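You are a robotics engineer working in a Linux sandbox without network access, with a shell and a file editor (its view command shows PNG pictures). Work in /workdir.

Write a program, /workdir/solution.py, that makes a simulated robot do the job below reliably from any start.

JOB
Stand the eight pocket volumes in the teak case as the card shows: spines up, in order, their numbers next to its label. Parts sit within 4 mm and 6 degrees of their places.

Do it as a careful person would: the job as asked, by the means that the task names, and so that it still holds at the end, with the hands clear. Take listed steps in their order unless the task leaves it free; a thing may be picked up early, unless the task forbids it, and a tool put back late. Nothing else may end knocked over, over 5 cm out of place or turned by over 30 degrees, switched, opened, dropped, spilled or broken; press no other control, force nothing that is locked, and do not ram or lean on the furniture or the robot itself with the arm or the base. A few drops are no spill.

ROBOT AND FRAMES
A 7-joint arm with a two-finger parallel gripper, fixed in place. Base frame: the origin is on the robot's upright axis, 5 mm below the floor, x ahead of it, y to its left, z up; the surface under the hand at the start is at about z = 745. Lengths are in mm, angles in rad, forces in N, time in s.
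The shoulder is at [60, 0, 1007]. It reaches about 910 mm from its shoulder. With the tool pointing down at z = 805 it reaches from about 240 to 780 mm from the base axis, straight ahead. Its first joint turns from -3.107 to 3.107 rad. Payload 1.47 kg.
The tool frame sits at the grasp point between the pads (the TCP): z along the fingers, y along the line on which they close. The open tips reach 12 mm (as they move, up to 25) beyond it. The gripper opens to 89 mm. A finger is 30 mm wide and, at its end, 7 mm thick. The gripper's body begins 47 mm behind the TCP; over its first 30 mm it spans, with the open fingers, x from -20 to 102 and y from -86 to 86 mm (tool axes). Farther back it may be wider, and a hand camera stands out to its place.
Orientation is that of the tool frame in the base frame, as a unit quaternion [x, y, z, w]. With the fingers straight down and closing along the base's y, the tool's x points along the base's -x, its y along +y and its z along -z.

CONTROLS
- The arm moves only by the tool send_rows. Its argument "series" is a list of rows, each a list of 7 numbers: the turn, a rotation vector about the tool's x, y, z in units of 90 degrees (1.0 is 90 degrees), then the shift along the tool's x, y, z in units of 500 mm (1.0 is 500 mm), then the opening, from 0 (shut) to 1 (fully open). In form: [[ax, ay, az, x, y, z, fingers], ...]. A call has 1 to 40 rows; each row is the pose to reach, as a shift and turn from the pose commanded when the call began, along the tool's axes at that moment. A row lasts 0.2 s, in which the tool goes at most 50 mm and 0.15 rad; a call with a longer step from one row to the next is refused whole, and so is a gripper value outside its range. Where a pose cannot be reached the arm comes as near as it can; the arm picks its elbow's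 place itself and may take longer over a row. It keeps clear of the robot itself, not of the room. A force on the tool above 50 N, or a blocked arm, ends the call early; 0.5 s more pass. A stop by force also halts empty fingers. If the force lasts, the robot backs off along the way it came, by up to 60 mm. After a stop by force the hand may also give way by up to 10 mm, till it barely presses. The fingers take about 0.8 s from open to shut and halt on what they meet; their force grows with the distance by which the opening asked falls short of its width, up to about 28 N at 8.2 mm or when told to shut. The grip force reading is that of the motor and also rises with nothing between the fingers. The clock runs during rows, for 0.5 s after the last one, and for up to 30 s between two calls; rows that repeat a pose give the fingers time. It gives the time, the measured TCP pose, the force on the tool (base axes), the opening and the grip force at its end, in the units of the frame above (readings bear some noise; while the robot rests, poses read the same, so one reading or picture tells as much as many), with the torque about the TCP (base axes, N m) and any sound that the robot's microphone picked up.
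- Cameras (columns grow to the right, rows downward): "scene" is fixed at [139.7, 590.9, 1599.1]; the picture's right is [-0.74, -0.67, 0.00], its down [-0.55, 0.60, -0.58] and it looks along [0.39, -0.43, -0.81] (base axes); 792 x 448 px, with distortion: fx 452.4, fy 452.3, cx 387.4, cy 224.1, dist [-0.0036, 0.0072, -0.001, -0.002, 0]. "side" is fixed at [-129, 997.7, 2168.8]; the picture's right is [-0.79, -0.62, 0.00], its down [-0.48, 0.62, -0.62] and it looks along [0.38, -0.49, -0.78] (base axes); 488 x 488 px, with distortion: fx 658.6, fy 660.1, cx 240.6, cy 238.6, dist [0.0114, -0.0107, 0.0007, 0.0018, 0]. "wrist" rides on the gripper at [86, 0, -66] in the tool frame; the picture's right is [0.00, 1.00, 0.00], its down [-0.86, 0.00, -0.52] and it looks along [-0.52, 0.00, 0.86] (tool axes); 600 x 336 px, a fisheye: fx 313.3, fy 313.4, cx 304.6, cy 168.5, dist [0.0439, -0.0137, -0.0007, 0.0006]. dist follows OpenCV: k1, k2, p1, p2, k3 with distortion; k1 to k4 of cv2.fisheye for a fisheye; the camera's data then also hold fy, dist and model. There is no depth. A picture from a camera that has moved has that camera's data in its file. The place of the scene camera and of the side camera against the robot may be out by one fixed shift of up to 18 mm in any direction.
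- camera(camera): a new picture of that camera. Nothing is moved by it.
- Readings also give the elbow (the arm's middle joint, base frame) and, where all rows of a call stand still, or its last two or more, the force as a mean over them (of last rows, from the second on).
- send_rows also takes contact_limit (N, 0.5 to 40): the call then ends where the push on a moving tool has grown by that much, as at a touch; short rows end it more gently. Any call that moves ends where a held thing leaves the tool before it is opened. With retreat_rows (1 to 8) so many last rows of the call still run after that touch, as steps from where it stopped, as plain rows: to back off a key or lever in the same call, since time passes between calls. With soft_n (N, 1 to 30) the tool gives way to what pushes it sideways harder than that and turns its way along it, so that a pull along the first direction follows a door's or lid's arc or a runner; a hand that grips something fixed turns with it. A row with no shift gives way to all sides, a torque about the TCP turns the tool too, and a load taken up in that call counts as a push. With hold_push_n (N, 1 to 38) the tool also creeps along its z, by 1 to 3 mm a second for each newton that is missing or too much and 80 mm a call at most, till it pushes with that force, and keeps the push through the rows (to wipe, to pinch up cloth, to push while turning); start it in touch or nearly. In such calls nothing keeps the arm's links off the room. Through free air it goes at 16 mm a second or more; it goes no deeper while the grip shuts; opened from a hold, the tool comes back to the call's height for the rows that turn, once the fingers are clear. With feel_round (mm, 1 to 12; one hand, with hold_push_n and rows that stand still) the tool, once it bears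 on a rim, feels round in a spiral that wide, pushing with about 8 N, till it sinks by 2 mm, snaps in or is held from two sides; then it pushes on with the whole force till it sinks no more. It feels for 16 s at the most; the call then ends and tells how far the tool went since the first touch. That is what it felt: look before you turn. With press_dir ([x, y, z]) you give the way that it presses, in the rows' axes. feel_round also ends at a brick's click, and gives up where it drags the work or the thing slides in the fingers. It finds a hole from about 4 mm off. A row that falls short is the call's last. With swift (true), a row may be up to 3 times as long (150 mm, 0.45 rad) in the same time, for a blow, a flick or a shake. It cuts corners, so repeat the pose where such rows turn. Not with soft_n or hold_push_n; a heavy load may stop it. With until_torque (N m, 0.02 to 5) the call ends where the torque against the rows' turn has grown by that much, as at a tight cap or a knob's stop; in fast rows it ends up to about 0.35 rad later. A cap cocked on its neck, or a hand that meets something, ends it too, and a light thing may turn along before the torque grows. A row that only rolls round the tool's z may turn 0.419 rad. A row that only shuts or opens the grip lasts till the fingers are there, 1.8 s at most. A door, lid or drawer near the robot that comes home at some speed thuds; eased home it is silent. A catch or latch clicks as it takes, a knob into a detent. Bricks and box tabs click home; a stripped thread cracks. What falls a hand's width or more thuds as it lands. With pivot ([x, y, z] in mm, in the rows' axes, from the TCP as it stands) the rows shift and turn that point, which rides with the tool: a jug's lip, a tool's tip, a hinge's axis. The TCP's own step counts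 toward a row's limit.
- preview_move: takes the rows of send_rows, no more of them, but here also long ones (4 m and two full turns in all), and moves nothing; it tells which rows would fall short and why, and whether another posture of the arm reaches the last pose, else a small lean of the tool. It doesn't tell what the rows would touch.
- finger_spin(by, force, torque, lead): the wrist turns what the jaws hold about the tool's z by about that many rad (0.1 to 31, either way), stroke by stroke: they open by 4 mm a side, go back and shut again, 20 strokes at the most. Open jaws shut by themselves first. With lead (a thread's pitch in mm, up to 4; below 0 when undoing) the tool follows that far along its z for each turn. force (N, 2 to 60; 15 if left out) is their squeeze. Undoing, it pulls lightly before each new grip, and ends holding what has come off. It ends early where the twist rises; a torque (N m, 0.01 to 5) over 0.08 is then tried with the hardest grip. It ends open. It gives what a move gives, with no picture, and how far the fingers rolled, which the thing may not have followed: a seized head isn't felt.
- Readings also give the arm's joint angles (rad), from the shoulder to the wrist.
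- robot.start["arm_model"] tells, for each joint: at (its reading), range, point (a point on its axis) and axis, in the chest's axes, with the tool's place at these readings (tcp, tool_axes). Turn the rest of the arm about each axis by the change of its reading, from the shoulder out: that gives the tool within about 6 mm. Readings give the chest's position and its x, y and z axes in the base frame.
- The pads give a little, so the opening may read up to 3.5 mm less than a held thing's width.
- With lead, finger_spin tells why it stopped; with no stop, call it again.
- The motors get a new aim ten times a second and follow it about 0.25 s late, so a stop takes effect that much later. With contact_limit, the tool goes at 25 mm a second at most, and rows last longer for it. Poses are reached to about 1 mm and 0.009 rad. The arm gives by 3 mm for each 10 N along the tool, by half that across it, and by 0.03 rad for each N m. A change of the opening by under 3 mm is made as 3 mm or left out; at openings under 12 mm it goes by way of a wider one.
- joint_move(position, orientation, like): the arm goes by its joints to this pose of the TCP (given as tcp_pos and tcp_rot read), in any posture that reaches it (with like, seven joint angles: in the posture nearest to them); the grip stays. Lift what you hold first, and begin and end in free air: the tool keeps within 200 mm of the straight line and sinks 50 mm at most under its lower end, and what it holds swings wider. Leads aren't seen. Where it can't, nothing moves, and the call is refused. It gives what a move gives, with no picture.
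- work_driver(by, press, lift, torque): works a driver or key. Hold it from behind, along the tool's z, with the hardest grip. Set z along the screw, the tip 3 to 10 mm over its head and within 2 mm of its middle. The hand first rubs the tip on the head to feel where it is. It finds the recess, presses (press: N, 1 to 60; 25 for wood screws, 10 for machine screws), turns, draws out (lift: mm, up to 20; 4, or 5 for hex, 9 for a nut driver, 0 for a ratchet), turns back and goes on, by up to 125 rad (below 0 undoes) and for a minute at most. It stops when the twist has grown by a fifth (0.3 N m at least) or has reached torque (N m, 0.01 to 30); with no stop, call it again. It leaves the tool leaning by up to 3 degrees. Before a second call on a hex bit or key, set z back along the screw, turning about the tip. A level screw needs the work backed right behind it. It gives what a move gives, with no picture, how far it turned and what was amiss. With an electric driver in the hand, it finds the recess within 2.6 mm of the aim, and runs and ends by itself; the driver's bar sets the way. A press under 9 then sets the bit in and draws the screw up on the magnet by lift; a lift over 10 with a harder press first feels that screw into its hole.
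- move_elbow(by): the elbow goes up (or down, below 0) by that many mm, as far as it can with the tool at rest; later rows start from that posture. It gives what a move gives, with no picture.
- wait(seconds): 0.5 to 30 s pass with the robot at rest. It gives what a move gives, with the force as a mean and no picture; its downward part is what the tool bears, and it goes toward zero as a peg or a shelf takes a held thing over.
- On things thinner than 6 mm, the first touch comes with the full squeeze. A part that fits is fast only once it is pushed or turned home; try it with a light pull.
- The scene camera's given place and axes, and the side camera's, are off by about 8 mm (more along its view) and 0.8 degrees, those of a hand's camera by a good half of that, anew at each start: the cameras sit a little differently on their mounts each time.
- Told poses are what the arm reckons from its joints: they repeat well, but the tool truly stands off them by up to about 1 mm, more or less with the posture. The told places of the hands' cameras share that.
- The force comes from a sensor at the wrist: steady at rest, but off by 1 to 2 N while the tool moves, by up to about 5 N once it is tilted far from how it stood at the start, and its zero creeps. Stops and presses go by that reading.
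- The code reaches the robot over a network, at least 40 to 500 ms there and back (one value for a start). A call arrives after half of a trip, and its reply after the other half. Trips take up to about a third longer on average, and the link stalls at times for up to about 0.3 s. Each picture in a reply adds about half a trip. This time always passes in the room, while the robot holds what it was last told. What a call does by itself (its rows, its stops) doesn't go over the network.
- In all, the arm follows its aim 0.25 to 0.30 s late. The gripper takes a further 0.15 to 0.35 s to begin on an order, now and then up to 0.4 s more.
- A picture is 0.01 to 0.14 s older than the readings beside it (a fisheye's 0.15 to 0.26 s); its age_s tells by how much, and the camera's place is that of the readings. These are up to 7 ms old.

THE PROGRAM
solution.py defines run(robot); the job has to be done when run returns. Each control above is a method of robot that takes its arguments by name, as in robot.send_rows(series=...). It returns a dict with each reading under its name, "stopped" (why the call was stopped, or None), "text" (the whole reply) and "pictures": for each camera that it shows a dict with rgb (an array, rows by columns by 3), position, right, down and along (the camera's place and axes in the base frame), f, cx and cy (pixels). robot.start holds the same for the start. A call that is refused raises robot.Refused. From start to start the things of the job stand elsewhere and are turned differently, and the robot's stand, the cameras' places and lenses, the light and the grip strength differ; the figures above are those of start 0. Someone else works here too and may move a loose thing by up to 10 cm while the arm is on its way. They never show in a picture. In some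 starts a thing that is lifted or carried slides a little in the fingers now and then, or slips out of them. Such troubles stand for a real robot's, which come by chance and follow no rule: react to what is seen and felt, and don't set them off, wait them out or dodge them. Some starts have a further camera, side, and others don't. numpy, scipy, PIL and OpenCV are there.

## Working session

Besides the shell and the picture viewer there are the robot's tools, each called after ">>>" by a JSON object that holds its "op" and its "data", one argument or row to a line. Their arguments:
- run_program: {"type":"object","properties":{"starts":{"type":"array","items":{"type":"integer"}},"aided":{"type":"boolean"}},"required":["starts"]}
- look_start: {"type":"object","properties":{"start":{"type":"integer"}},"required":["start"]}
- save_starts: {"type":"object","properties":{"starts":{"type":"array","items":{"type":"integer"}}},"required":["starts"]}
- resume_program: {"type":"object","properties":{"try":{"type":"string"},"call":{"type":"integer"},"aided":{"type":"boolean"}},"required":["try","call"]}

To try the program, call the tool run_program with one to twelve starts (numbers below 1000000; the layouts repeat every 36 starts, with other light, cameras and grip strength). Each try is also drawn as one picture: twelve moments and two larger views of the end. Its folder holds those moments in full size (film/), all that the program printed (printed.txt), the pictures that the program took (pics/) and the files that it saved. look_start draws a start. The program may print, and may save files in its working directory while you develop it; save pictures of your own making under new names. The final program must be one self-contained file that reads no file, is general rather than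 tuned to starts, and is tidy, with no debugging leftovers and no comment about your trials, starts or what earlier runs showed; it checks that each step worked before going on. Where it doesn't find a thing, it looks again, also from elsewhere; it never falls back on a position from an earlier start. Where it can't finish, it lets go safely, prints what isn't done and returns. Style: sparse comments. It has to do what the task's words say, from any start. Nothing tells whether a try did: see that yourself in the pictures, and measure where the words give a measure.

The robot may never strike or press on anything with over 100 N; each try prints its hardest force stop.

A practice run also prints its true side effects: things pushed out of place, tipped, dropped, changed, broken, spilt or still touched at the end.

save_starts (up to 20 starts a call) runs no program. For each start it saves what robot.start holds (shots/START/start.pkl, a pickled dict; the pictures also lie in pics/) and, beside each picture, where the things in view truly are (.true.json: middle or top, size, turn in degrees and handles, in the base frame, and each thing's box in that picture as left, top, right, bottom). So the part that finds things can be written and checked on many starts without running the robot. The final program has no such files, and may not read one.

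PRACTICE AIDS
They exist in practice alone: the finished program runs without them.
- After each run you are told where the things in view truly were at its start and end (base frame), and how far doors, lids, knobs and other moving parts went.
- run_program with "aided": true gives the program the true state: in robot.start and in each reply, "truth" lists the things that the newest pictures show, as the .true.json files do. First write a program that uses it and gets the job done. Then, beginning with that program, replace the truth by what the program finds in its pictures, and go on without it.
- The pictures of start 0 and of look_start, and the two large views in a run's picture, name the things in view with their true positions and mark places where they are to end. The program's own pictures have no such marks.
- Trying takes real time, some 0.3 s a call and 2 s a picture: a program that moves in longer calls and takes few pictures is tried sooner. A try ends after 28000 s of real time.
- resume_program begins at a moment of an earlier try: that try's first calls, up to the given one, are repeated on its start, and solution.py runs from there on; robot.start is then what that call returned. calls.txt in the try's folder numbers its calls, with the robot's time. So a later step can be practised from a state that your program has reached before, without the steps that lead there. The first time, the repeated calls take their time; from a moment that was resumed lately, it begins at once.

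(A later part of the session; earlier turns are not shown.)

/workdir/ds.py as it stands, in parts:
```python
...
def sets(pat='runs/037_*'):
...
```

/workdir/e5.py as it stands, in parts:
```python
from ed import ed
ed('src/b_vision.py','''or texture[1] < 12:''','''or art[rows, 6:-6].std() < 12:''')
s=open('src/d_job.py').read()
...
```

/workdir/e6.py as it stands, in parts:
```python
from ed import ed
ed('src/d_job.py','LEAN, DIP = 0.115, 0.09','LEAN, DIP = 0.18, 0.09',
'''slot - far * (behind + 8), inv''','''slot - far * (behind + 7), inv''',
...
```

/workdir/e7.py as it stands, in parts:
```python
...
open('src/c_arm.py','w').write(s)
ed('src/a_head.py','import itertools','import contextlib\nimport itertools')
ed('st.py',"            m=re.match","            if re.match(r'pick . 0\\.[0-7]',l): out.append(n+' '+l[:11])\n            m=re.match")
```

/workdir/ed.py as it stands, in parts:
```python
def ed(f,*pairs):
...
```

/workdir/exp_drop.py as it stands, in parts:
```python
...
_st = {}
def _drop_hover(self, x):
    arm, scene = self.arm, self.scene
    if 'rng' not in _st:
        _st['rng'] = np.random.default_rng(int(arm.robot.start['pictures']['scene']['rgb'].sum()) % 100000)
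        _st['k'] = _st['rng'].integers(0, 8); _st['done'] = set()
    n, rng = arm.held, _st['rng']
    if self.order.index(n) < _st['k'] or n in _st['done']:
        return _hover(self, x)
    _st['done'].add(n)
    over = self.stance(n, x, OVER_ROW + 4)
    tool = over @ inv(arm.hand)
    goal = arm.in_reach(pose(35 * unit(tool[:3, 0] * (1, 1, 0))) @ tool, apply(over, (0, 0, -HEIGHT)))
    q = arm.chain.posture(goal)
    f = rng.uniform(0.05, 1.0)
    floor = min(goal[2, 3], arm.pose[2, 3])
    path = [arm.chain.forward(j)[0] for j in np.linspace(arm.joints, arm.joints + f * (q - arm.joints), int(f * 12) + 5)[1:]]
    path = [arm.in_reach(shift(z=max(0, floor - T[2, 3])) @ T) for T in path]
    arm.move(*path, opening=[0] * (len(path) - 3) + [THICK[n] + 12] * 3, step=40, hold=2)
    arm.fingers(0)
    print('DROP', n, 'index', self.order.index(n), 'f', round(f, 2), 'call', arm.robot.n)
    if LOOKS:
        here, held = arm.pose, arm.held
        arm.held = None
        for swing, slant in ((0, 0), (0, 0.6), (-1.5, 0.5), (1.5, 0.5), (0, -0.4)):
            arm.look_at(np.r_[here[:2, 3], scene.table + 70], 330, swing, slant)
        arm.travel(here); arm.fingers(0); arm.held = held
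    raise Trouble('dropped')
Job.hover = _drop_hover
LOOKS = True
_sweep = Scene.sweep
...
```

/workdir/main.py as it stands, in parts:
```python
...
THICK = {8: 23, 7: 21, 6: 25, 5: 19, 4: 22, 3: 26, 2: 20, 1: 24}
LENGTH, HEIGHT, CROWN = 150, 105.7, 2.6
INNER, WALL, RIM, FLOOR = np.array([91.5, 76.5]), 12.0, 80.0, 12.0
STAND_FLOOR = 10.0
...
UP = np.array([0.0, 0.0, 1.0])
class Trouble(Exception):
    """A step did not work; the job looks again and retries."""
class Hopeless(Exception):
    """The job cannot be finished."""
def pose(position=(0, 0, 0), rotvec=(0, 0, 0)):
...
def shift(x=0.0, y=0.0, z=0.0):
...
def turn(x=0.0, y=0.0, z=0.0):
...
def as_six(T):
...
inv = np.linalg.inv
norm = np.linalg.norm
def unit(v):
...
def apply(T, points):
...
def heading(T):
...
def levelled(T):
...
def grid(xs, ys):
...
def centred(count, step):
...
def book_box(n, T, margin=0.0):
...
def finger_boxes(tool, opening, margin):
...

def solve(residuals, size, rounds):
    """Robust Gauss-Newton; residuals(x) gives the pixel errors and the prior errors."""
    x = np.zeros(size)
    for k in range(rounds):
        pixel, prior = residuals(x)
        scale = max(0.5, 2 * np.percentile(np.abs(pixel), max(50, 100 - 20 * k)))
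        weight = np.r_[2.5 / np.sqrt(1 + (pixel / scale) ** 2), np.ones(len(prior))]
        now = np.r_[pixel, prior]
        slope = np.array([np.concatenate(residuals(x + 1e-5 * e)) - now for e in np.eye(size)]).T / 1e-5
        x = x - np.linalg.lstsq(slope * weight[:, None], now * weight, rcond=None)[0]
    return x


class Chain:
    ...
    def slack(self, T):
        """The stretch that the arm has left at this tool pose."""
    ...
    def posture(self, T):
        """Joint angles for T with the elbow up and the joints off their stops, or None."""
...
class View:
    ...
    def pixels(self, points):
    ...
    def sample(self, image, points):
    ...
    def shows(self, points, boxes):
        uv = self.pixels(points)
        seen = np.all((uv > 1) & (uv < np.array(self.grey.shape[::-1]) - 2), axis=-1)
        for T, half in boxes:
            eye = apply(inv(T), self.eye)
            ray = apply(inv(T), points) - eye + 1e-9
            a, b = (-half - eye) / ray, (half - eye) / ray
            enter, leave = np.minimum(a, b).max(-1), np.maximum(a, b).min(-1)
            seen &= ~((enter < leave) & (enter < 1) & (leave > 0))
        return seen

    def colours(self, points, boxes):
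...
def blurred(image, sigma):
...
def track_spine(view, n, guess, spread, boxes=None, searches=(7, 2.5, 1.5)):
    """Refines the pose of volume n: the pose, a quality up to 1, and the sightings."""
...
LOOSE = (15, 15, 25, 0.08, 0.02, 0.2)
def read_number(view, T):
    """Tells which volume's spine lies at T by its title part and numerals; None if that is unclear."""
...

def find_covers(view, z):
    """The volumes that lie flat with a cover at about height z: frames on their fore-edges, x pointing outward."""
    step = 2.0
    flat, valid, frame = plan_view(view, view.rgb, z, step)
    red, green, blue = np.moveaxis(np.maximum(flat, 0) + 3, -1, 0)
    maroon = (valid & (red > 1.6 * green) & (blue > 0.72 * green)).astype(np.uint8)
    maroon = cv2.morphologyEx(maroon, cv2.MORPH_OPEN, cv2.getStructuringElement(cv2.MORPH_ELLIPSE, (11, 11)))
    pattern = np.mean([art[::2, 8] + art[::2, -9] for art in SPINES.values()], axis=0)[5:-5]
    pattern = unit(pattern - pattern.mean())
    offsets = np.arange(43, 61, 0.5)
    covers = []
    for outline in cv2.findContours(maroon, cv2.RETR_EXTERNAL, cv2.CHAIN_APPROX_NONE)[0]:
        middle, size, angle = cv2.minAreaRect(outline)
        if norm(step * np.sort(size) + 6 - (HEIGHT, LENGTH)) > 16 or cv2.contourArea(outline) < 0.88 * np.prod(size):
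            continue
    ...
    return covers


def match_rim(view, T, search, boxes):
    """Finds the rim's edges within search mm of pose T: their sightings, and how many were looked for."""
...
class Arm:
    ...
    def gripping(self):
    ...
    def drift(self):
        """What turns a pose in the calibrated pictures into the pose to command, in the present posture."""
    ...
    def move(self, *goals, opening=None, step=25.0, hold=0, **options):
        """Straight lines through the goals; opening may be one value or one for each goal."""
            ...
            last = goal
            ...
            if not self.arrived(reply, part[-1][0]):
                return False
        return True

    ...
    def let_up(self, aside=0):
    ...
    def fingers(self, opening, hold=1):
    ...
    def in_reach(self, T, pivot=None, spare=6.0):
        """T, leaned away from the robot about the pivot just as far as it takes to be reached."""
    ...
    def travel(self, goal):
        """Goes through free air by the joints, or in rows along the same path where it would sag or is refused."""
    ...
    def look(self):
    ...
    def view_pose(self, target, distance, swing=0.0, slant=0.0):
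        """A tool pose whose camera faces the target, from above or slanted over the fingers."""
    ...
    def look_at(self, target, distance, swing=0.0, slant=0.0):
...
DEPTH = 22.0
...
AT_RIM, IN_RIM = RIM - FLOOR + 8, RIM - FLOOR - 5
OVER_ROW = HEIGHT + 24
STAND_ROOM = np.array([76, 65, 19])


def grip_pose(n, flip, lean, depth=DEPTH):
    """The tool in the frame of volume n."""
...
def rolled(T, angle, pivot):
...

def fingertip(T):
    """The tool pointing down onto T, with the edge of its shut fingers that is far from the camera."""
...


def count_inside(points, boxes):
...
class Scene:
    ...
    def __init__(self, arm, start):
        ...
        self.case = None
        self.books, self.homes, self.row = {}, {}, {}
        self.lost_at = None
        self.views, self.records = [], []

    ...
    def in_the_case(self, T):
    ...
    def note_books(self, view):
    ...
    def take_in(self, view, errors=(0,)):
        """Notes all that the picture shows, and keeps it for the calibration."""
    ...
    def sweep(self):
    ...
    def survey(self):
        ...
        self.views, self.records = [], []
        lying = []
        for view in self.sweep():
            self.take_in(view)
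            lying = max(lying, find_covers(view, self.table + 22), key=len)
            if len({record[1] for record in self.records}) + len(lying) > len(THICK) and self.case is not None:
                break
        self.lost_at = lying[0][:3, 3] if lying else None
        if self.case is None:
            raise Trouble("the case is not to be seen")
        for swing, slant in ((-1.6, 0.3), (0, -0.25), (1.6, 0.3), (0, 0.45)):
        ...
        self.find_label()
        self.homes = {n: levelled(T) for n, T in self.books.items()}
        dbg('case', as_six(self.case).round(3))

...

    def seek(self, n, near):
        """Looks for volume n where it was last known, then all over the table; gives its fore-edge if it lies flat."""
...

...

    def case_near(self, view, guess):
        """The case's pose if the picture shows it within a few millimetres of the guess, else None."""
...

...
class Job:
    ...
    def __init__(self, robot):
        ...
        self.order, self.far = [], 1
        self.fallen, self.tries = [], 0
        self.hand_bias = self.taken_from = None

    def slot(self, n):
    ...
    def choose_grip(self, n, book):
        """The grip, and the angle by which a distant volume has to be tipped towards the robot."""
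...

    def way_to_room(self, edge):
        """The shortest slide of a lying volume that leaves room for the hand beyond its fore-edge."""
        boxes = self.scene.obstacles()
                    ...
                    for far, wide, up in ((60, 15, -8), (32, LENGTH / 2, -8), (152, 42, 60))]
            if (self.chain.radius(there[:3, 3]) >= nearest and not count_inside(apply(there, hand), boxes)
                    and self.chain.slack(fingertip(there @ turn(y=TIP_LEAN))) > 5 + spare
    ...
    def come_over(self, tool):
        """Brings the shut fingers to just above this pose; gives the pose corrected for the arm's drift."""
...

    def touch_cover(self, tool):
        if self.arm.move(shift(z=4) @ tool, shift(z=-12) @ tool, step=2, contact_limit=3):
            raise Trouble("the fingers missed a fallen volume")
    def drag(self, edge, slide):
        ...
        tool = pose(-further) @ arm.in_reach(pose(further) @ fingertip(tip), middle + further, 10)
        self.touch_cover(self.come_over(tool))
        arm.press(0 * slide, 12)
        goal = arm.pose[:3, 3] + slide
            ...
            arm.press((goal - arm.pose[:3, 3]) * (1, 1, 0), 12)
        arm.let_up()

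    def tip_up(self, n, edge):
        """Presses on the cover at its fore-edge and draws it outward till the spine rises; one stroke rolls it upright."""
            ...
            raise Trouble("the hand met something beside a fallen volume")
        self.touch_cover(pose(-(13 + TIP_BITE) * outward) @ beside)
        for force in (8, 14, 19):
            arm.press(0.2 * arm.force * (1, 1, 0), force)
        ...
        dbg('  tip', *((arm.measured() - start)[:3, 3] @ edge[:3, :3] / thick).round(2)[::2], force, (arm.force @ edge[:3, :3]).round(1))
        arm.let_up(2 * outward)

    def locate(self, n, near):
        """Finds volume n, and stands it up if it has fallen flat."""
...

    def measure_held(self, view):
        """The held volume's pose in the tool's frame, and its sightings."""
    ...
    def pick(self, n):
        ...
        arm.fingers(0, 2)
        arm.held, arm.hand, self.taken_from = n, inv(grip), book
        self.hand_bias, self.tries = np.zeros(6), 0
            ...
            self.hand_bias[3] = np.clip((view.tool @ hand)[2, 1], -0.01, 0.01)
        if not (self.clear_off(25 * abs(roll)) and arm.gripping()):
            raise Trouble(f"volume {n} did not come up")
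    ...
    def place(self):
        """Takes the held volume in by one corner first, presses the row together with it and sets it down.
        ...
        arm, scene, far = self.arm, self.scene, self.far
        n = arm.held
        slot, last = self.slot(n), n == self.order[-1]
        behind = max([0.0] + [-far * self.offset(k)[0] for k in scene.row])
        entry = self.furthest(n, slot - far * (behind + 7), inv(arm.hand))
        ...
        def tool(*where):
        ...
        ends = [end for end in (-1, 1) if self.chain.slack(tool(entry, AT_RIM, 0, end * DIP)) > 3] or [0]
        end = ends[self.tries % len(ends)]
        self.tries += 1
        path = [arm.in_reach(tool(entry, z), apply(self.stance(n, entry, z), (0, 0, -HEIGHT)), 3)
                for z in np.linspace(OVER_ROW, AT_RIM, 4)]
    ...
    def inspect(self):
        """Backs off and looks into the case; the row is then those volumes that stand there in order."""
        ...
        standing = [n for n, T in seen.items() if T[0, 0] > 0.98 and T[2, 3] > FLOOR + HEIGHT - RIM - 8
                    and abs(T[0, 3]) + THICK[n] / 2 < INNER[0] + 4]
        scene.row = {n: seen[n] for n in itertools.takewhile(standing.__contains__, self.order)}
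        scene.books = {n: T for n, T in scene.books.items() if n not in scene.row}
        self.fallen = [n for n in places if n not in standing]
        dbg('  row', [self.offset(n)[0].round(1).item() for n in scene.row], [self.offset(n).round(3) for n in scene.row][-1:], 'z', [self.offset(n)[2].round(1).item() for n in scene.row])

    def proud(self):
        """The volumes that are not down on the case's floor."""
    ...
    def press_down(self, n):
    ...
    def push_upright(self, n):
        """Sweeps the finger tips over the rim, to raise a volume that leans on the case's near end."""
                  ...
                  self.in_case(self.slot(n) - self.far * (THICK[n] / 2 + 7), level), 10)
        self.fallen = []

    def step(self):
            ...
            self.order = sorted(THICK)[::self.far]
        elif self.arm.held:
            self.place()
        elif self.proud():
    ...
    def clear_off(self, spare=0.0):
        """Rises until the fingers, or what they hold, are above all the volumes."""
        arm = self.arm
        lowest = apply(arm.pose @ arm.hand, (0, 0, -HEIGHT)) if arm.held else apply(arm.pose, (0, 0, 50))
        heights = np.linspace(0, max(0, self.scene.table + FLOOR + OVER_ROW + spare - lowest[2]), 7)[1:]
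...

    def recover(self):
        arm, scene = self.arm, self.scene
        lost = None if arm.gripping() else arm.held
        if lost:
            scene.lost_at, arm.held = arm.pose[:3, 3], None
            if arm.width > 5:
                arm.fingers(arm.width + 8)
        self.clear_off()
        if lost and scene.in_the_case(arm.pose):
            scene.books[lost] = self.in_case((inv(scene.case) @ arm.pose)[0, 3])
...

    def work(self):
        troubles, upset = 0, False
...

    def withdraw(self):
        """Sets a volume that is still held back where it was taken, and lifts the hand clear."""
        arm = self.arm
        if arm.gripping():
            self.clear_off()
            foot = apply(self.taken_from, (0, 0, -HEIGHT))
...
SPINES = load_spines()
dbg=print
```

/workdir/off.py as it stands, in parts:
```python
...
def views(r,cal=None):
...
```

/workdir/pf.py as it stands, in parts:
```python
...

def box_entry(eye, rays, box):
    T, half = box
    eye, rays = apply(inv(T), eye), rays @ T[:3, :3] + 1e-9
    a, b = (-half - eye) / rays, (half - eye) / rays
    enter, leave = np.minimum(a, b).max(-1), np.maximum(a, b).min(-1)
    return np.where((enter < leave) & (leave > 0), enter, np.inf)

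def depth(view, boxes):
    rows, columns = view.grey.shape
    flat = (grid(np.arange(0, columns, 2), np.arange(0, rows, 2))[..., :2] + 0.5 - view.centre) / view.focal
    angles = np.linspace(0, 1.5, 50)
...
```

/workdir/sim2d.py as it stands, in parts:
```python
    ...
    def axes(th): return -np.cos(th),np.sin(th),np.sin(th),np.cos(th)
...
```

```bash
cd /workdir && cat > c2.py <<'E'
from ds import *
ims=[]
for S in sets():
    if S['name'] not in ('037_7','037_1'): continue
    H=S['homes'][2 if S['name']=='037_7' else 7]
    for v in S['views'][0:1]+S['views'][2:3]:
        P=apply(H@shift(z=-HEIGHT+25),grid(centred(600,0.5),centred(400,0.5)))
        im=v.sample(v.rgb,P).clip(0,255).astype(np.uint8)[:,:,::-1].copy()
        for n,T in S['homes'].items():
            x=(inv(H)@T)[0,3]
            for s in (-1,1): cv2.line(im,(int(300+2*x+s*THICK[n]),0),(int(300+2*x+s*THICK[n]),110),(0,255,0))
        ims.append(im)
mosaic(ims,2,'v/g.png')
E
python3 c2.py; sed -n 50,75p runs/037_start0/out.txt | cut -c1-130
```

```text
  held 0.94 21 [-0.058  0.092 -0.183 -0.001 -0.    -0.001]
  case False 1.0 28 [-0.137 -0.725 -0.659 -0.   ]
#26 send t70.8 [514.1,159.0,996.0] F[0.0,0.0,-2.8] T[-0.02,0.02,0.0] g24.1/28.0 
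#27 send t73.8 [514.0,158.7,942.7] F[0.2,-0.5,-2.9] T[0.07,0.05,0.03] g24.1/27.8 
#28 send t80.4 [514.6,158.9,867.6] F[0.1,-0.2,-2.9] T[0.02,0.03,0.01] g24.1/27.5 
#29 send t82.2 [522.4,161.4,867.7] F[-1.2,-0.3,-2.6] T[0.02,0.19,-0.1] g24.1/28.0 
#30 send t83.0 [521.8,161.0,867.1] F[-0.6,-0.2,-2.4] T[0.0,0.07,-0.03] g24.1/27.9 
#31 send t84.4 [521.8,161.0,867.1] F[0.1,-0.2,-0.6] T[0.03,0.02,0.01] g27.8/0.7 
#32 send t86.9 [527.3,163.5,892.0] F[0.1,-0.3,-0.2] T[0.05,0.01,0.01] g27.8/0.2 
#33 send t88.7 [515.5,196.3,960.3] F[0.0,-0.1,0.1] T[0.02,-0.02,0.0] g88.8/0.1 
#34 camera
  case False 1.0 40 [ 0.     0.274 -1.038  0.003]
  row [0.5] [array([ 0.54 , -0.811, -0.656,  0.005, -0.   , -0.003])] z [-0.7]
grip -1 0 0
#35 join t91.9 [598.4,-77.9,933.7] F[0.2,-0.2,-0.3] T[0.03,0.02,0.01] g88.8/0.1 
#36 send t93.8 [598.7,-77.8,933.1] F[0.1,-0.3,-0.1] T[0.06,0.0,0.01] g37.7/0.1 
#37 camera
pick 2 0.99 2 [-0.338  0.377 -0.715  0.005  0.     0.006] 114.9
#38 send t96.5 [590.6,-78.1,899.0] F[0.3,-0.2,0.0] T[0.03,0.03,0.01] g37.7/0.0 
#39 send t99.1 [590.5,-77.7,862.6] F[0.1,-0.3,0.1] T[0.06,0.0,0.01] g37.7/0.0 
#40 send t100.9 [590.6,-77.8,862.8] F[0.0,-0.4,0.1] T[0.03,-0.01,0.02] g20.0/28.1 
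#41 camera
  held 0.94 20 [ 0.63  -0.178  0.324  0.002 -0.     0.001]
#42 send t105.7 [590.4,-78.0,995.3] F[0.1,-0.1,-2.4] T[0.02,0.0,0.01] g20.0/28.0 
#43 join t108.4 [504.9,119.1,998.7] F[-0.1,-0.3,-2.4] T[0.05,0.0,0.02] g20.0/27.5 
#44 camera
```

View /workdir/v/g.png

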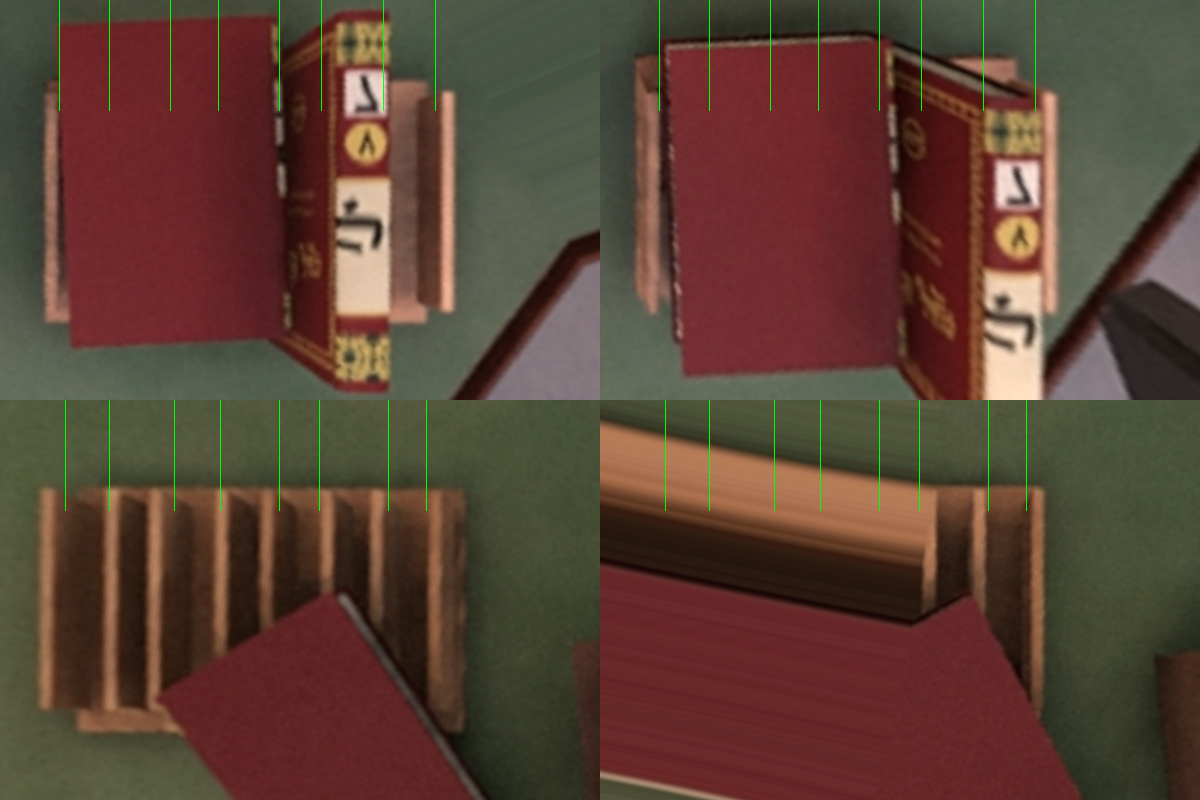

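```bash
cd /workdir && python3 - <<'E'
from ed import ed
import re
f='src/b_vision.py'
ed(f,'''        for T, half in boxes:
            eye = apply(inv(T), self.eye)
            ray = apply(inv(T), points) - eye + 1e-9
            a, b = (-half - eye) / ray, (half - eye) / ray
            enter, leave = np.minimum(a, b).max(-1), np.maximum(a, b).min(-1)
            seen &= ~((enter < leave) & (enter < 1) & (leave > 0))
        return seen
''','''        for box in boxes:
            seen &= box_entry(self.eye, points - self.eye, box) >= 1
        return seen

    def depths(self, boxes):
        """For each pixel, how far off the nearest of the boxes is."""
        rows, columns = self.grey.shape
        flat = (grid(np.arange(0, columns, 2), np.arange(0, rows, 2))[..., :2] + 0.5 - self.centre) / self.focal
        angles = np.linspace(0, 1.5, 50)
        angle = np.interp(norm(flat, axis=-1, keepdims=True), angles * np.polyval(self.bend, angles ** 2), angles)
        rays = np.dstack([unit(flat) * np.sin(angle), np.cos(angle)]) @ self.pose[:3, :3].T
        return np.min([box_entry(self.eye, rays, box) for box in boxes], axis=0).repeat(2, 0).repeat(2, 1)[:rows, :columns]
''')
s=open(f).read()
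a=s.index('def find_covers'); b=s.index('def match_rim')
new='''class ClothMaps:
    """Where some views show the covers' red cloth, leaving out that of the volumes that are known."""

    def __init__(self, views, books, walls):
        tints = [np.log(blurred(view.rgb, 0.8) + 3) @ (1, -2, 1) for view in views]
        least = np.percentile(tints, (50, 99)) @ (0.42, 0.58)
        self.maps = {}
        for view, tint in zip(views, tints):
            solid, known = view.depths(walls + view.screens), view.depths(books + view.screens)
            cloth = np.clip((tint - least) / 0.25, -1, np.where(known < solid, 0, 1))
            self.maps[view] = np.pad(cloth, 1), np.pad(np.minimum(solid, known), 1)

    def evidence(self, view, points):
        cloth, depths = self.maps[view]
        u, v = np.moveaxis(np.clip(view.pixels(points) + 1.5, 0, np.array(cloth.shape[::-1]) - 1).astype(int), -1, 0)
        return cloth[v, u] * (norm(points - view.eye, axis=-1) < depths[v, u] + 6)

    def score(self, thick, middles, axes, band):
        """How well volumes in these poses fit: cloth on their covers, and none in a band around them."""
        half = np.array([0, LENGTH, HEIGHT - CROWN]) / 2
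        face = np.roll(grid(centred(7, 2 / 7), centred(5, 2 / 5)).reshape(-1, 3), 1, axis=1)
        rim = np.array([p for s in centred(7, 0.27) for p in ((0, s, 1), (0, s, -1), (0, 1, s), (0, -1, s))])
        points = np.r_[face * half, rim * (half - band), rim * (half + band)] @ axes.transpose(0, 2, 1)
        weights = np.r_[np.full(len(face), 1 / len(face)), np.repeat([0.25, -0.25], len(rim)) / len(rim)]
        total = 0
        for view in self.maps:
            sight = view.eye - middles
            facing = np.sum(unit(sight) * axes[:, :, 0], axis=1)
            covers = middles + (np.sign(facing) * thick / 2)[:, None] * axes[:, :, 0]
            worth = np.maximum(0, np.abs(facing) - 0.08) * 330 / norm(sight, axis=1)
            total = total + worth * (self.evidence(view, covers[:, None] + points) @ weights)
        return total

    def find_block(self, thick, spots):
        """Searches about the spots for a volume in any pose; gives a frame in its middle, or None."""
        rng = np.random.default_rng(0)
        votes = sum(np.maximum(self.evidence(view, spots), -0.3) for view in self.maps)
        middles = rng.choice(spots[np.argsort(-votes)[:300]], 12000) + rng.normal(0, 10, (12000, 3))
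        turns = Rotation.from_quat(rng.normal(size=(12000, 4)))
        best = np.argsort(-self.score(thick, middles, turns.as_matrix(), 20))
        for count, step in zip(np.geomspace(40, 2, 60).astype(int), np.geomspace(16, 0.4, 60)):
            moves = rng.normal(0, step, (count * 40, 6)) * np.tile(np.linspace(0, 1, 40), count)[:, None]
            parents = np.repeat(best[:count], 40)
            middles, turns = middles[parents] + moves[:, :3], turns[parents] * Rotation.from_rotvec(moves[:, 3:] / 50)
            scores = self.score(thick, middles, turns.as_matrix(), max(2, step))
            best = scores.reshape(count, 40).argmax(axis=1) + 40 * np.arange(count)
            best = best[np.argsort(-scores[best])]
        dbg('block', middles[best[0]].round(1), scores[best].round(2))
        return pose(middles[best[0]], turns[best[0]].as_rotvec()) if scores[best[0]] > 0.3 else None


def spine_evidence(views, n, T, boxes):
    """Above zero if the views show the bands of a spine at T, below zero if they show something plain."""
    bands = blurred(SPINES[n], 5)[10:-10:4, 12:-12].mean(axis=1)
    points = apply(T, grid(centred(4, 2), centred(300, 0.5)[10:-10:4]))
    evidence = 0.0
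    for view in views:
        seen = view.shows(points, view.screens + boxes).all(axis=1)
        facing = unit(view.eye - T[:3, 3]) @ T[:3, 2]
        if facing > 0.15 and seen.mean() > 0.4:
            profile = blurred(view.sample(view.grey, points), 1).mean(axis=1)[seen]
            likeness = unit(bands[seen] - bands[seen].mean()) @ unit(profile)
            evidence += facing * seen.mean() * (likeness - 0.15)
    return evidence


def bare_table(views, points):
    """Which of these points, most of which lie on the bare table, show its colour in one of the views."""
    hues = np.array([np.diff(np.log(np.abs(view.sample(blurred(view.rgb, 2), points)) + 3)) for view in views])
    seen = np.array([view.shows(points, view.screens) for view in views])
    return np.any(seen & (norm(hues - np.median(hues[seen], axis=0), axis=-1) < 0.16), axis=0)


'''
open(f,'w').write(s[:a]+new+s[b:])
ed('src/a_head.py','''def solve(residuals''','''def box_entry(eye, rays, box):
    """After how many of their own lengths these rays from the eye enter the box."""
    T, half = box
    eye, rays = apply(inv(T), eye), rays @ T[:3, :3] + 1e-9
    a, b = (-half - eye) / rays, (half - eye) / rays
    enter, leave = np.minimum(a, b).max(-1), np.maximum(a, b).min(-1)
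    return np.where((enter < leave) & (leave > 0), enter, np.inf)


def solve(residuals''')

f='src/d_job.py'
s=open(f).read()
def cut(s,a,b,new):
    i=s.index(a); j=s.index(b,i); return s[:i]+new+s[j:]
s=cut(s,'''        lying = []
''','''        if self.case is None:
            raise''','''        for view in self.sweep():
            self.take_in(view)
            if len({record[1] for record in self.records}) > len(THICK):
                break
''')
s=cut(s,'    def seek(self','    def case_near','''    def looks(self, target, distance, angles):
        for swing, slant in angles:
            if self.chain.posture(self.arm.view_pose(target, distance, swing, slant)) is not None:
                yield self.arm.look_at(target, distance, swing, slant)

    def ring(self, near):
        return self.looks(np.r_[near[:2], self.table + 70], 380, [(swing, 0.6) for swing in centred(5, 1.2)])

    def find_fallen(self, n, views):
        spots = np.random.default_rng(0).uniform((100, -850, 10), (900, 850, 190), (80000, 3))
        spots = apply(pose((*self.chain.shoulder[:2], self.table), (0, 0, self.bearing)), spots)
        books, walls = self.volumes(2), self.walls()
        dbg('state', DUMP(self, n, views))
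        block = ClothMaps(views, books, walls).find_block(THICK[n], spots) if views else None
        if block is None:
            return None
        ways = [block @ turn(x=a) @ turn(z=b) @ shift(z=(HEIGHT + CROWN) / 2) for a in (0, np.pi) for b in (0, np.pi)]
        dbg('  ways', np.round([spine_evidence(views, n, T, books + walls) for T in ways], 2))
        return max(ways, key=lambda T: spine_evidence(views, n, T, books + walls))

    def seek(self, n):
        """Looks for volume n where it was lost, then all over the table.

        Gives None once it is seen standing, else the pose of a fallen volume.
        """
        stages = [self.sweep()]
        if self.lost_at is not None:
            close = self.looks(np.r_[self.lost_at[:2], self.table + HEIGHT], 330, ((0, 0), (-1.2, 0.35)))
            stages.insert(0, itertools.chain(close, self.ring(self.lost_at)))
        for stage in stages:
            self.around = []
            for view in stage:
                self.note_books(view)
                if n in self.books:
                    return None
                self.around.append(view)
            book = self.find_fallen(n, self.around)
            if book is not None and (stage is stages[-1] or norm((middle_of(book) - self.lost_at)[:2]) > 70):
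                self.around = list(self.ring(middle_of(book)))
                book = self.find_fallen(n, self.around)
            if book is not None:
                return book
        raise Hopeless(f"volume {n} is not to be found")

    def volumes(self, margin):
        standing = self.books | {n: self.case @ place for n, place in self.row.items()}
        return [book_box(n, T, margin) for n, T in standing.items()]

    def walls(self):
        return [(self.case @ shift(*(side * way * (INNER + WALL / 2)), -RIM / 2),
                 np.r_[np.where(way, WALL / 2, INNER + WALL), RIM / 2]) for way in np.eye(2) for side in (-1, 1)]

    def obstacles(self):
        stands = [(T @ shift(z=STAND_ROOM[2] - HEIGHT - STAND_FLOOR), STAND_ROOM) for T in self.slots]
        return self.volumes(0.5) + stands + self.walls()

    def has_room(self, tool, opening, boxes):
        """Whether the hand is clear at this pose, and the wrist does not stand out behind the work."""
        parts = finger_boxes(tool, opening, 1) + [(tool @ shift(x, 0, z), half) for x, z, half in HAND_PARTS]
        lattice = np.array(list(itertools.product(centred(5, 0.5), repeat=3)))
        points = np.concatenate([apply(T, lattice * half) for T, half in parts])
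        outward = self.chain.radius(apply(tool, (0, 0, -200))) - self.chain.radius(tool[:3, 3])
        return (outward < 110 and self.chain.slack(tool) > 5 and points[:, 2].min() > self.table + 8
                and not count_inside(points, boxes) and self.chain.posture(tool) is not None)

    def bare_spots(self, near):
        """Frames on the table where a volume may stand, the nearest first."""
        spots = [pose(self.spot(swing, radius) - HEIGHT * UP, (0, 0, yaw)) for swing in centred(61, 0.04)
                 for radius in range(380, 660, 20) for yaw in centred(8, np.pi / 4)]
        patch = grid(centred(5, 20), centred(11, 20)).reshape(-1, 3)
        bare = bare_table(self.around, np.array([apply(T, patch) for T in spots])).all(axis=1)
        dbg('bare', bare.sum())
        return sorted(itertools.compress(spots, bare), key=lambda T: norm(T[:3, 3] - near))

''')
s=s.replace('''        self.books, self.homes, self.row = {}, {}, {}
        self.lost_at = None
''','''        self.books, self.row, self.slots = {}, {}, []
        self.lost_at, self.around = None, []
''').replace('''        self.homes = {n: levelled(T) for n, T in self.books.items()}
''','''        self.slots = [levelled(T) for T in self.books.values() if T[2, 3] > self.table + HEIGHT + STAND_FLOOR / 2]
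''').replace('''STAND_ROOM = np.array([76, 65, 19])
''','''STAND_ROOM = np.array([76, 65, 19])
HAND_PARTS = ((0, -75, (35, 70, 28)), (70, -80, (42, 45, 33)), (0, -200, (55, 55, 100)))
''').replace('''def fingertip(T):''','''def middle_of(book):
    return apply(book, (0, 0, -HEIGHT / 2))


def foot_of(n, book):
    """The point under the middle of volume n, at the height of its lowest corner."""
    return middle_of(book) - np.abs(book[2, :3]) @ book_box(n, book)[1] * UP


def fingertip(T):''')
s=cut(s,'    def locate(self','    def measure_held','''    def choose_pinch(self, n, book):
        """A grip on a fallen volume, and a pose on the table to which it brings the spine up or nearer to that."""
        scene, opening = self.scene, THICK[n] + 18
        boxes, spots = scene.obstacles(), scene.bare_spots(middle_of(book))
        options = []
        for y, z, flip, lean in itertools.product((0, -50, 50), (-25, -53, -80), (-1, 1), np.radians(np.arange(0, 360, 15))):
            grip = shift(0, y, z) @ grip_pose(n, flip, lean, 0)
            for quarter in (0, -1, 1):
                rest = turn(x=quarter * np.pi / 2)
                tilts = np.arccos(np.clip([-(T @ grip)[2, 2] for T in (book, rest)], -1, 1))
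                if tilts[0] < 1.65 and tilts[1] < 1.1:
                    hangs = np.array([(apply(T, (0, y, z)) - middle_of(T))[2] for T in (book, rest)])
                    cost = np.sum(tilts ** 2) + 2 * abs(quarter) + (abs(y) - hangs.sum() / 2) / 100
                    options.append((cost, grip, pose(-foot_of(n, rest)) @ rest))
        for _, grip, rest in sorted(options, key=lambda option: option[0]):
            if all(scene.has_room(book @ grip @ shift(z=z), opening, boxes + [book_box(n, book, 4)]) for z in (0, -50)):
                for spot in spots[:200:3]:
                    if scene.has_room(spot @ rest @ grip, opening, boxes):
                        dbg('pinch', as_six(grip).round(2), (book @ grip)[:3, 2].round(2), as_six(spot @ rest).round(2))
                        return grip, spot @ rest
        return None

    def pinch(self, n, book, grip, rest):
        arm = self.arm
        back = book @ grip @ shift(z=-50)
        heights = np.linspace(max(40, self.scene.table + 280 - back[2, 3]), 0, 5)
        path = [arm.in_reach(shift(z=z) @ back, spare=3) for z in heights]
        arm.travel(path[0])
        arm.fingers(THICK[n] + 18)
        if not (arm.move(*path[1:], step=5, contact_limit=6) and arm.move(arm.drift() @ book @ grip, step=4, contact_limit=6)):
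            arm.move(arm.pose @ shift(z=-15), step=5)
            raise Trouble("the fingers met something at a fallen volume")
        arm.fingers(0, 2)
        arm.held, arm.hand = min(THICK, key=lambda k: abs(THICK[k] - arm.width)), inv(grip)
        self.rest, self.tries = rest, MOST_TRIES
        if not arm.gripping():
            raise Trouble("a fallen volume is not in the fingers")
        self.set_down()

    def set_down(self):
        """Stands the held volume on its resting place and lets go of it."""
        arm, n = self.arm, self.arm.held
        foot = foot_of(n, self.rest)
        path = [arm.in_reach(shift(z=z) @ self.rest @ inv(arm.hand), foot + z * UP, 3)
                for z in np.linspace(FLOOR + OVER_ROW + 40, -10, 6)]
        if not self.clear_off(40):
            raise Trouble(f"volume {n} did not come up")
        arm.travel(path[0])
        arm.move(*path[1:], step=4, contact_limit=6)
        arm.fingers(THICK[n] + 12, 2)
        arm.held, self.scene.lost_at = None, foot
        self.clear_off(100)

    def rescue(self, n):
        """Finds volume n; if it has fallen, does one thing towards standing it up."""
        scene = self.scene
        book = scene.seek(n)
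        if book is None:
            if scene.in_the_case(scene.books[n]):
                self.inspect()
            return
        middle = scene.lost_at = middle_of(book)
        edge = book @ turn(z=np.pi * (book[2, 0] < 0)) @ shift(THICK[n] / 2, 0, -HEIGHT) @ turn(y=np.pi / 2)
        lying = pose((*middle[:2], scene.table + THICK[n]), (0, 0, heading(edge))) @ shift(x=HEIGHT / 2)
        flat = edge[2, 2] > 0.99 and abs(edge[2, 3] - lying[2, 3]) < 8
        inside = scene.in_the_case(pose(middle)) and foot_of(n, book)[2] < scene.table + RIM / 2
        cover = edge[:3, 2] @ scene.case[:3, :3]
        dbg('fallen', middle.round(1), 'tilt', np.degrees(np.arccos([book[2, 2], edge[2, 2]])).round(), 'yaw', np.degrees(heading(edge)).round(1), flat, inside, cover.round(2))
        if inside and self.far * cover[0] > 0.5 and abs(book[2, 1]) < 0.15 and book[2, 2] > 0.5:
            self.push_upright(n)
        elif not flat and (plan := self.choose_pinch(n, book)):
            self.pinch(n, book, *plan)
        elif inside or edge[2, 2] < 0.6:
            raise Hopeless(f"there is no way to take hold of volume {n}")
        elif (slide := self.way_to_room(lying, flat)).any():
            self.drag(edge, slide)
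        else:
            self.tip_up(n, lying)

    def approach(self, n):
        """Hovers over volume n and measures it: its pose, the grip, the tipping angle and the arm's drift."""
        arm, scene = self.arm, self.scene
        for _ in range(4):
            was = levelled(scene.books[n])
            grip, roll = self.choose_grip(n, was)
            arm.travel(arm.in_reach(shift(z=DEPTH + 48) @ rolled(was, roll, (0, 0, -DEPTH)) @ grip @ shift(x=8)))
            arm.fingers(THICK[n] + 18 + 50 * abs(roll), 0)
            view = arm.look()
            book, quality, _ = track_spine(view, n, was, LOOSE)
            dbg('pick', n, round(quality, 2), read_number(view, book), as_six(inv(was) @ book).round(3), round(book[2, 3] - scene.table, 1))
            if quality < 0.8 or read_number(view, book) not in (n, None):
                break
            scene.books[n] = book
            if norm(book[:3, 3] - was[:3, 3]) < 6:
                pitch = np.arcsin(book[2, 1])
                return levelled(book) @ turn(x=pitch * (abs(pitch) > 0.025)), grip, roll, arm.drift()
        scene.lost_at = scene.books.pop(n)[:3, 3]
        raise Trouble(f"volume {n} is not where it was")

''')
s=s.replace('arm.held, arm.hand, self.taken_from = n','arm.held, arm.hand, self.rest = n').replace('self.clear_off(25 * abs(roll))','self.clear_off(12 * abs(roll))')
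s=s.replace('''        self.fallen, self.tries = [], 0
        self.hand_bias = self.taken_from = None
''','''        self.tries = 0
        self.hand_bias = self.rest = None
''').replace('''OVER_ROW = HEIGHT + 24
''','''OVER_ROW = HEIGHT + 24
MOST_TRIES = 4
''')
s=s.replace('''        end = ends[self.tries % len(ends)]
        self.tries += 1
''','''        end = ends[(self.tries - 1) % len(ends)]
''').replace('''        n = arm.held
        slot, last''','''        n = arm.held
        self.tries += 1
        slot, last''')
s=s.replace('''                    and abs(T[0, 3]) + THICK[n] / 2 < INNER[0] + 4]''','''                    and abs(T[0, 3] - self.slot(n)) < 18 and abs(T[0, 3]) + THICK[n] / 2 < INNER[0] + 4]''')
s=s.replace('''        self.fallen = [n for n in places if n not in standing]
''','''        if not set(places) <= set(seen):
            scene.lost_at = scene.case[:3, 3]
''').replace('''        self.fallen = []
''','')
s=cut(s,'''        elif self.arm.held:
''','''        else:
            return False''','''        elif self.arm.held and self.tries < MOST_TRIES:
            self.place()
        elif self.arm.held:
            self.set_down()
        elif self.proud():
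            self.press_down(self.proud()[0])
        elif len(self.scene.row) < len(self.order):
            n = self.order[len(self.scene.row)]
            if n in self.scene.books:
                self.pick(n)
            else:
                self.rescue(n)
''')
s=s.replace('lowest = apply(arm.pose @ arm.hand, (0, 0, -HEIGHT)) if arm.held','lowest = foot_of(arm.held, arm.pose @ arm.hand) if arm.held')
s=cut(s,'    def recover(self','    def work','''    def recover(self):
        arm = self.arm
        if arm.held and not arm.gripping():
            self.scene.lost_at, arm.held = arm.pose[:3, 3], None
            if arm.width > 5:
                arm.fingers(arm.width + 8)
        self.clear_off(0 if arm.held else 100)

''')
s=cut(s,'    def withdraw(self','\n\ndef run','''    def withdraw(self):
        if self.arm.gripping():
            self.set_down()
        self.recover()
''')
s=s.replace('''    def way_to_room(self, edge):
        """The shortest slide of a lying volume that leaves room for the hand beyond its fore-edge."""''','''    def way_to_room(self, edge, flat):
        """The shortest slide that lays a volume flat, with room for the hand beyond its fore-edge."""''')
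s=s.replace('''            if (self.chain.radius(there''','''            if not flat:
                hand.append(grid(np.linspace(-HEIGHT - 12, 0, 11), centred(15, 12.5)) - 8 * UP)
            if ((flat or norm(slide) > 20) and self.chain.radius(there''')
s=s.replace('''        self.touch_cover(self.come_over(tool))
''','''        slope = np.arccos(edge[2, 2])
        dbg('drag', slide.round())
        self.touch_cover(self.come_over(shift(z=5 + 40 * slope) @ tool), 20 + 50 * slope)
''').replace('''    def touch_cover(self, tool):
        if self.arm.move(shift(z=4) @ tool, shift(z=-12) @ tool''','''    def touch_cover(self, tool, depth):
        if self.arm.move(shift(z=4) @ tool, shift(z=-depth) @ tool''').replace('outward) @ beside)\n        for force','outward) @ beside, 12)\n        for force')
s=s.replace('''        arm.let_up()
''','''        arm.let_up()
        self.clear_off(60)
''').replace('''        arm.let_up(2 * outward)
''','''        arm.let_up(2 * outward)
        self.clear_off()
''')
open(f,'w').write(s)
E
cat >> dbg.py <<'E'
def DUMP(s, n, views):
    r = s.arm.robot
    _pk.dump(dict(n=n, call=r.n, count=len(views), cal=s.arm.calibration, books=s.books, row=s.row, slots=s.slots, case=s.case, table=s.table, lost_at=s.lost_at), open(f'state{r.n}.pkl', 'wb'))
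    known = [T[:3, 3] for T, _ in s.volumes(0)]
    truth = {str((t['centre'], t['yaw'], t.get('tilt'))) for _, _, o in r.log[-9:] if o for t in o.get('truth') or [] if t['name'] == 'pocket volume' and all(norm(k - t['centre']) > 5 for k in known)}
    return r.n, truth
E
sed -i "s/'dbg=print\\\\n')$/'dbg=print\\\\nDUMP=lambda *a:0\\\\n')/" mk.py; grep -n "main.py" mk.py
python3 - <<'E'
s=open('/workdir/exp_drop.py').read()
a=s.index('    if LOOKS:'); b=s.index("    raise Trouble('dropped')")
s=s[:a]+s[b:]
s=s[:s.index('LOOKS = True')]
s=s.replace("    if self.order.index(n) < _st['k'] or n in _st['done']:","    if len(_st['done']) >= 3 and n not in _st['done']:\n        raise Hopeless('ENOUGH')\n    if self.order.index(n) < _st['k'] or n in _st['done']:")
open('/workdir/exp_drop.py','w').write(s)
E
python3 mk.py dbg.py exp_drop.py && python3 -c "import main"; python3 --version
```

```text
4:open('main.py','w').write(s+'dbg=print\nDUMP=lambda *a:0\n')
Python 3.13.15
```

>>> {"op": "run_program", "data": {
  "starts": [0,2,6,8],
  "aided": true
}}

```text
start 0: the program ran to its end; ended at 506 s after 218 calls; force stops 0; side effects: none; picture: runs/038_start0/film.png
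truly, at the start (base frame, mm): teak book case middle [465.0, 142.0, 785.0], turned 19.0 degrees; pocket volume middle [364.0, 451.0, 807.0], turned -85.0 degrees; pocket volume middle [369.0, 398.0, 807.0], turned 95.0 degrees; pocket volume middle [373.0, 344.0, 807.0], turned -85.0 degrees; pocket volume middle [378.0, 290.0, 807.0], turned -85.0 degrees; pocket volume middle [587.0, -25.0, 807.0], turned -85.0 degrees; pocket volume middle [591.0, -79.0, 807.0], turned 95.0 degrees; pocket volume middle [595.0, -133.0, 807.0], turned -85.0 degrees; pocket volume middle [600.0, -187.0, 807.0], turned -85.0 degrees; sorting stand middle [593.0, -106.0, 764.0], turned -85.0 degrees
truly, at the end (base frame, mm): teak book case middle [465.0, 142.0, 785.0], turned 19.0 degrees; pocket volume middle [498.0, 154.0, 809.0], turned 19.0 degrees; pocket volume middle [369.0, 397.0, 807.0], turned 95.0 degrees; pocket volume middle [540.0, 168.0, 809.0], turned 19.0 degrees; pocket volume middle [378.0, 290.0, 807.0], turned -85.0 degrees; pocket volume middle [474.0, 204.0, 912.0], turned 22.0 degrees; pocket volume middle [520.0, 161.0, 809.0], turned 19.0 degrees; pocket volume middle [595.0, -133.0, 807.0], turned -85.0 degrees; pocket volume middle [474.0, 146.0, 809.0], turned 19.0 degrees; new cover middle [589.0, -437.0, 751.0], turned -80.0 degrees

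start 2: the program ran to its end; ended at 109 s after 42 calls; force stops 0; side effects: none; picture: runs/038_start2/film.png
truly, at the start (base frame, mm): teak book case middle [410.0, 283.0, 774.0], turned -147.0 degrees; pocket volume middle [302.0, 585.0, 796.0], turned -68.0 degrees; pocket volume middle [322.0, 536.0, 796.0], turned 112.0 degrees; pocket volume middle [343.0, 486.0, 796.0], turned -68.0 degrees; pocket volume middle [364.0, 436.0, 796.0], turned -68.0 degrees; pocket volume middle [494.0, 115.0, 796.0], turned -39.0 degrees; pocket volume middle [536.0, 80.0, 796.0], turned 141.0 degrees; pocket volume middle [578.0, 46.0, 796.0], turned -39.0 degrees; pocket volume middle [620.0, 12.0, 796.0], turned -39.0 degrees; sorting stand middle [557.0, 63.0, 753.0], turned -39.0 degrees; new cover middle [733.0, -179.0, 740.0], turned -57.0 degrees; thumb nut middle [870.0, -62.0, 741.0], turned -54.0 degrees
truly, at the end (base frame, mm): teak book case middle [410.0, 283.0, 774.0], turned -147.0 degrees; pocket volume middle [302.0, 585.0, 796.0], turned -68.0 degrees; pocket volume middle [322.0, 536.0, 796.0], turned 112.0 degrees; pocket volume middle [343.0, 486.0, 796.0], turned -68.0 degrees; pocket volume middle [364.0, 436.0, 796.0], turned -68.0 degrees; pocket volume middle [494.0, 115.0, 796.0], turned -39.0 degrees; pocket volume middle [536.0, 80.0, 796.0], turned 141.0 degrees; pocket volume middle [568.0, 119.0, 899.0], turned -73.0 degrees; pocket volume middle [620.0, 12.0, 796.0], turned -39.0 degrees; sorting stand middle [557.0, 63.0, 753.0], turned -39.0 degrees; picture card middle [704.0, 366.0, 867.0], turned -58.0 degrees

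start 6: the program ran to its end; ended at 366 s after 144 calls; force stops 0; side effects: none; picture: runs/038_start6/film.png
truly, at the start (base frame, mm): teak book case middle [330.0, 566.0, 785.0], turned 140.0 degrees; pocket volume middle [-7.0, 574.0, 796.0], turned 149.0 degrees; pocket volume middle [110.0, 717.0, 806.0], turned 131.0 degrees; pocket volume middle [145.0, 676.0, 806.0], turned -49.0 degrees; pocket volume middle [180.0, 635.0, 806.0], turned -49.0 degrees; pocket volume middle [381.0, 377.0, 806.0], turned -31.0 degrees; pocket volume middle [428.0, 349.0, 806.0], turned 149.0 degrees; pocket volume middle [474.0, 322.0, 806.0], turned -31.0 degrees; pocket volume middle [520.0, 294.0, 806.0], turned -31.0 degrees; sorting stand middle [127.0, 696.0, 764.0], turned -49.0 degrees
truly, at the end (base frame, mm): teak book case middle [330.0, 566.0, 785.0], turned 141.0 degrees; pocket volume middle [207.0, 426.0, 820.0], turned 23.0 degrees; pocket volume middle [110.0, 717.0, 806.0], turned 130.0 degrees; pocket volume middle [269.0, 617.0, 808.0], turned 141.0 degrees; pocket volume middle [180.0, 635.0, 806.0], turned -49.0 degrees; pocket volume middle [381.0, 377.0, 806.0], turned -31.0 degrees; pocket volume middle [285.0, 602.0, 808.0], turned 141.0 degrees; pocket volume middle [474.0, 322.0, 806.0], turned -31.0 degrees; pocket volume middle [520.0, 294.0, 806.0], turned -31.0 degrees; new cover middle [738.0, 159.0, 751.0], turned -39.0 degrees

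start 8: the program ran to its end; ended at 337 s after 131 calls; force stops 0; side effects: none; picture: runs/038_start8/film.png
truly, at the start (base frame, mm): teak book case middle [336.0, 622.0, 782.0], turned 48.0 degrees; pocket volume middle [-5.0, 709.0, 803.0], turned -28.0 degrees; pocket volume middle [43.0, 684.0, 803.0], turned 152.0 degrees; pocket volume middle [90.0, 658.0, 803.0], turned -28.0 degrees; pocket volume middle [138.0, 633.0, 803.0], turned -28.0 degrees; pocket volume middle [343.0, 417.0, 803.0], turned -44.0 degrees; pocket volume middle [382.0, 380.0, 803.0], turned 136.0 degrees; pocket volume middle [421.0, 342.0, 803.0], turned -44.0 degrees; pocket volume middle [460.0, 305.0, 803.0], turned -44.0 degrees; sorting stand middle [67.0, 671.0, 761.0], turned -28.0 degrees; sorting stand middle [401.0, 361.0, 761.0], turned -44.0 degrees
truly, at the end (base frame, mm): teak book case middle [336.0, 622.0, 782.0], turned 48.0 degrees; pocket volume middle [-5.0, 709.0, 803.0], turned -28.0 degrees; pocket volume middle [43.0, 684.0, 803.0], turned 152.0 degrees; pocket volume middle [389.0, 682.0, 805.0], turned 48.0 degrees; pocket volume middle [138.0, 633.0, 803.0], turned -28.0 degrees; pocket volume middle [343.0, 417.0, 803.0], turned -44.0 degrees; pocket volume middle [503.0, 457.0, 817.0], turned 23.0 degrees; pocket volume middle [421.0, 342.0, 803.0], turned -44.0 degrees; pocket volume middle [460.0, 305.0, 803.0], turned -44.0 degrees; sorting stand middle [401.0, 361.0, 761.0], turned -44.0 degrees
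```

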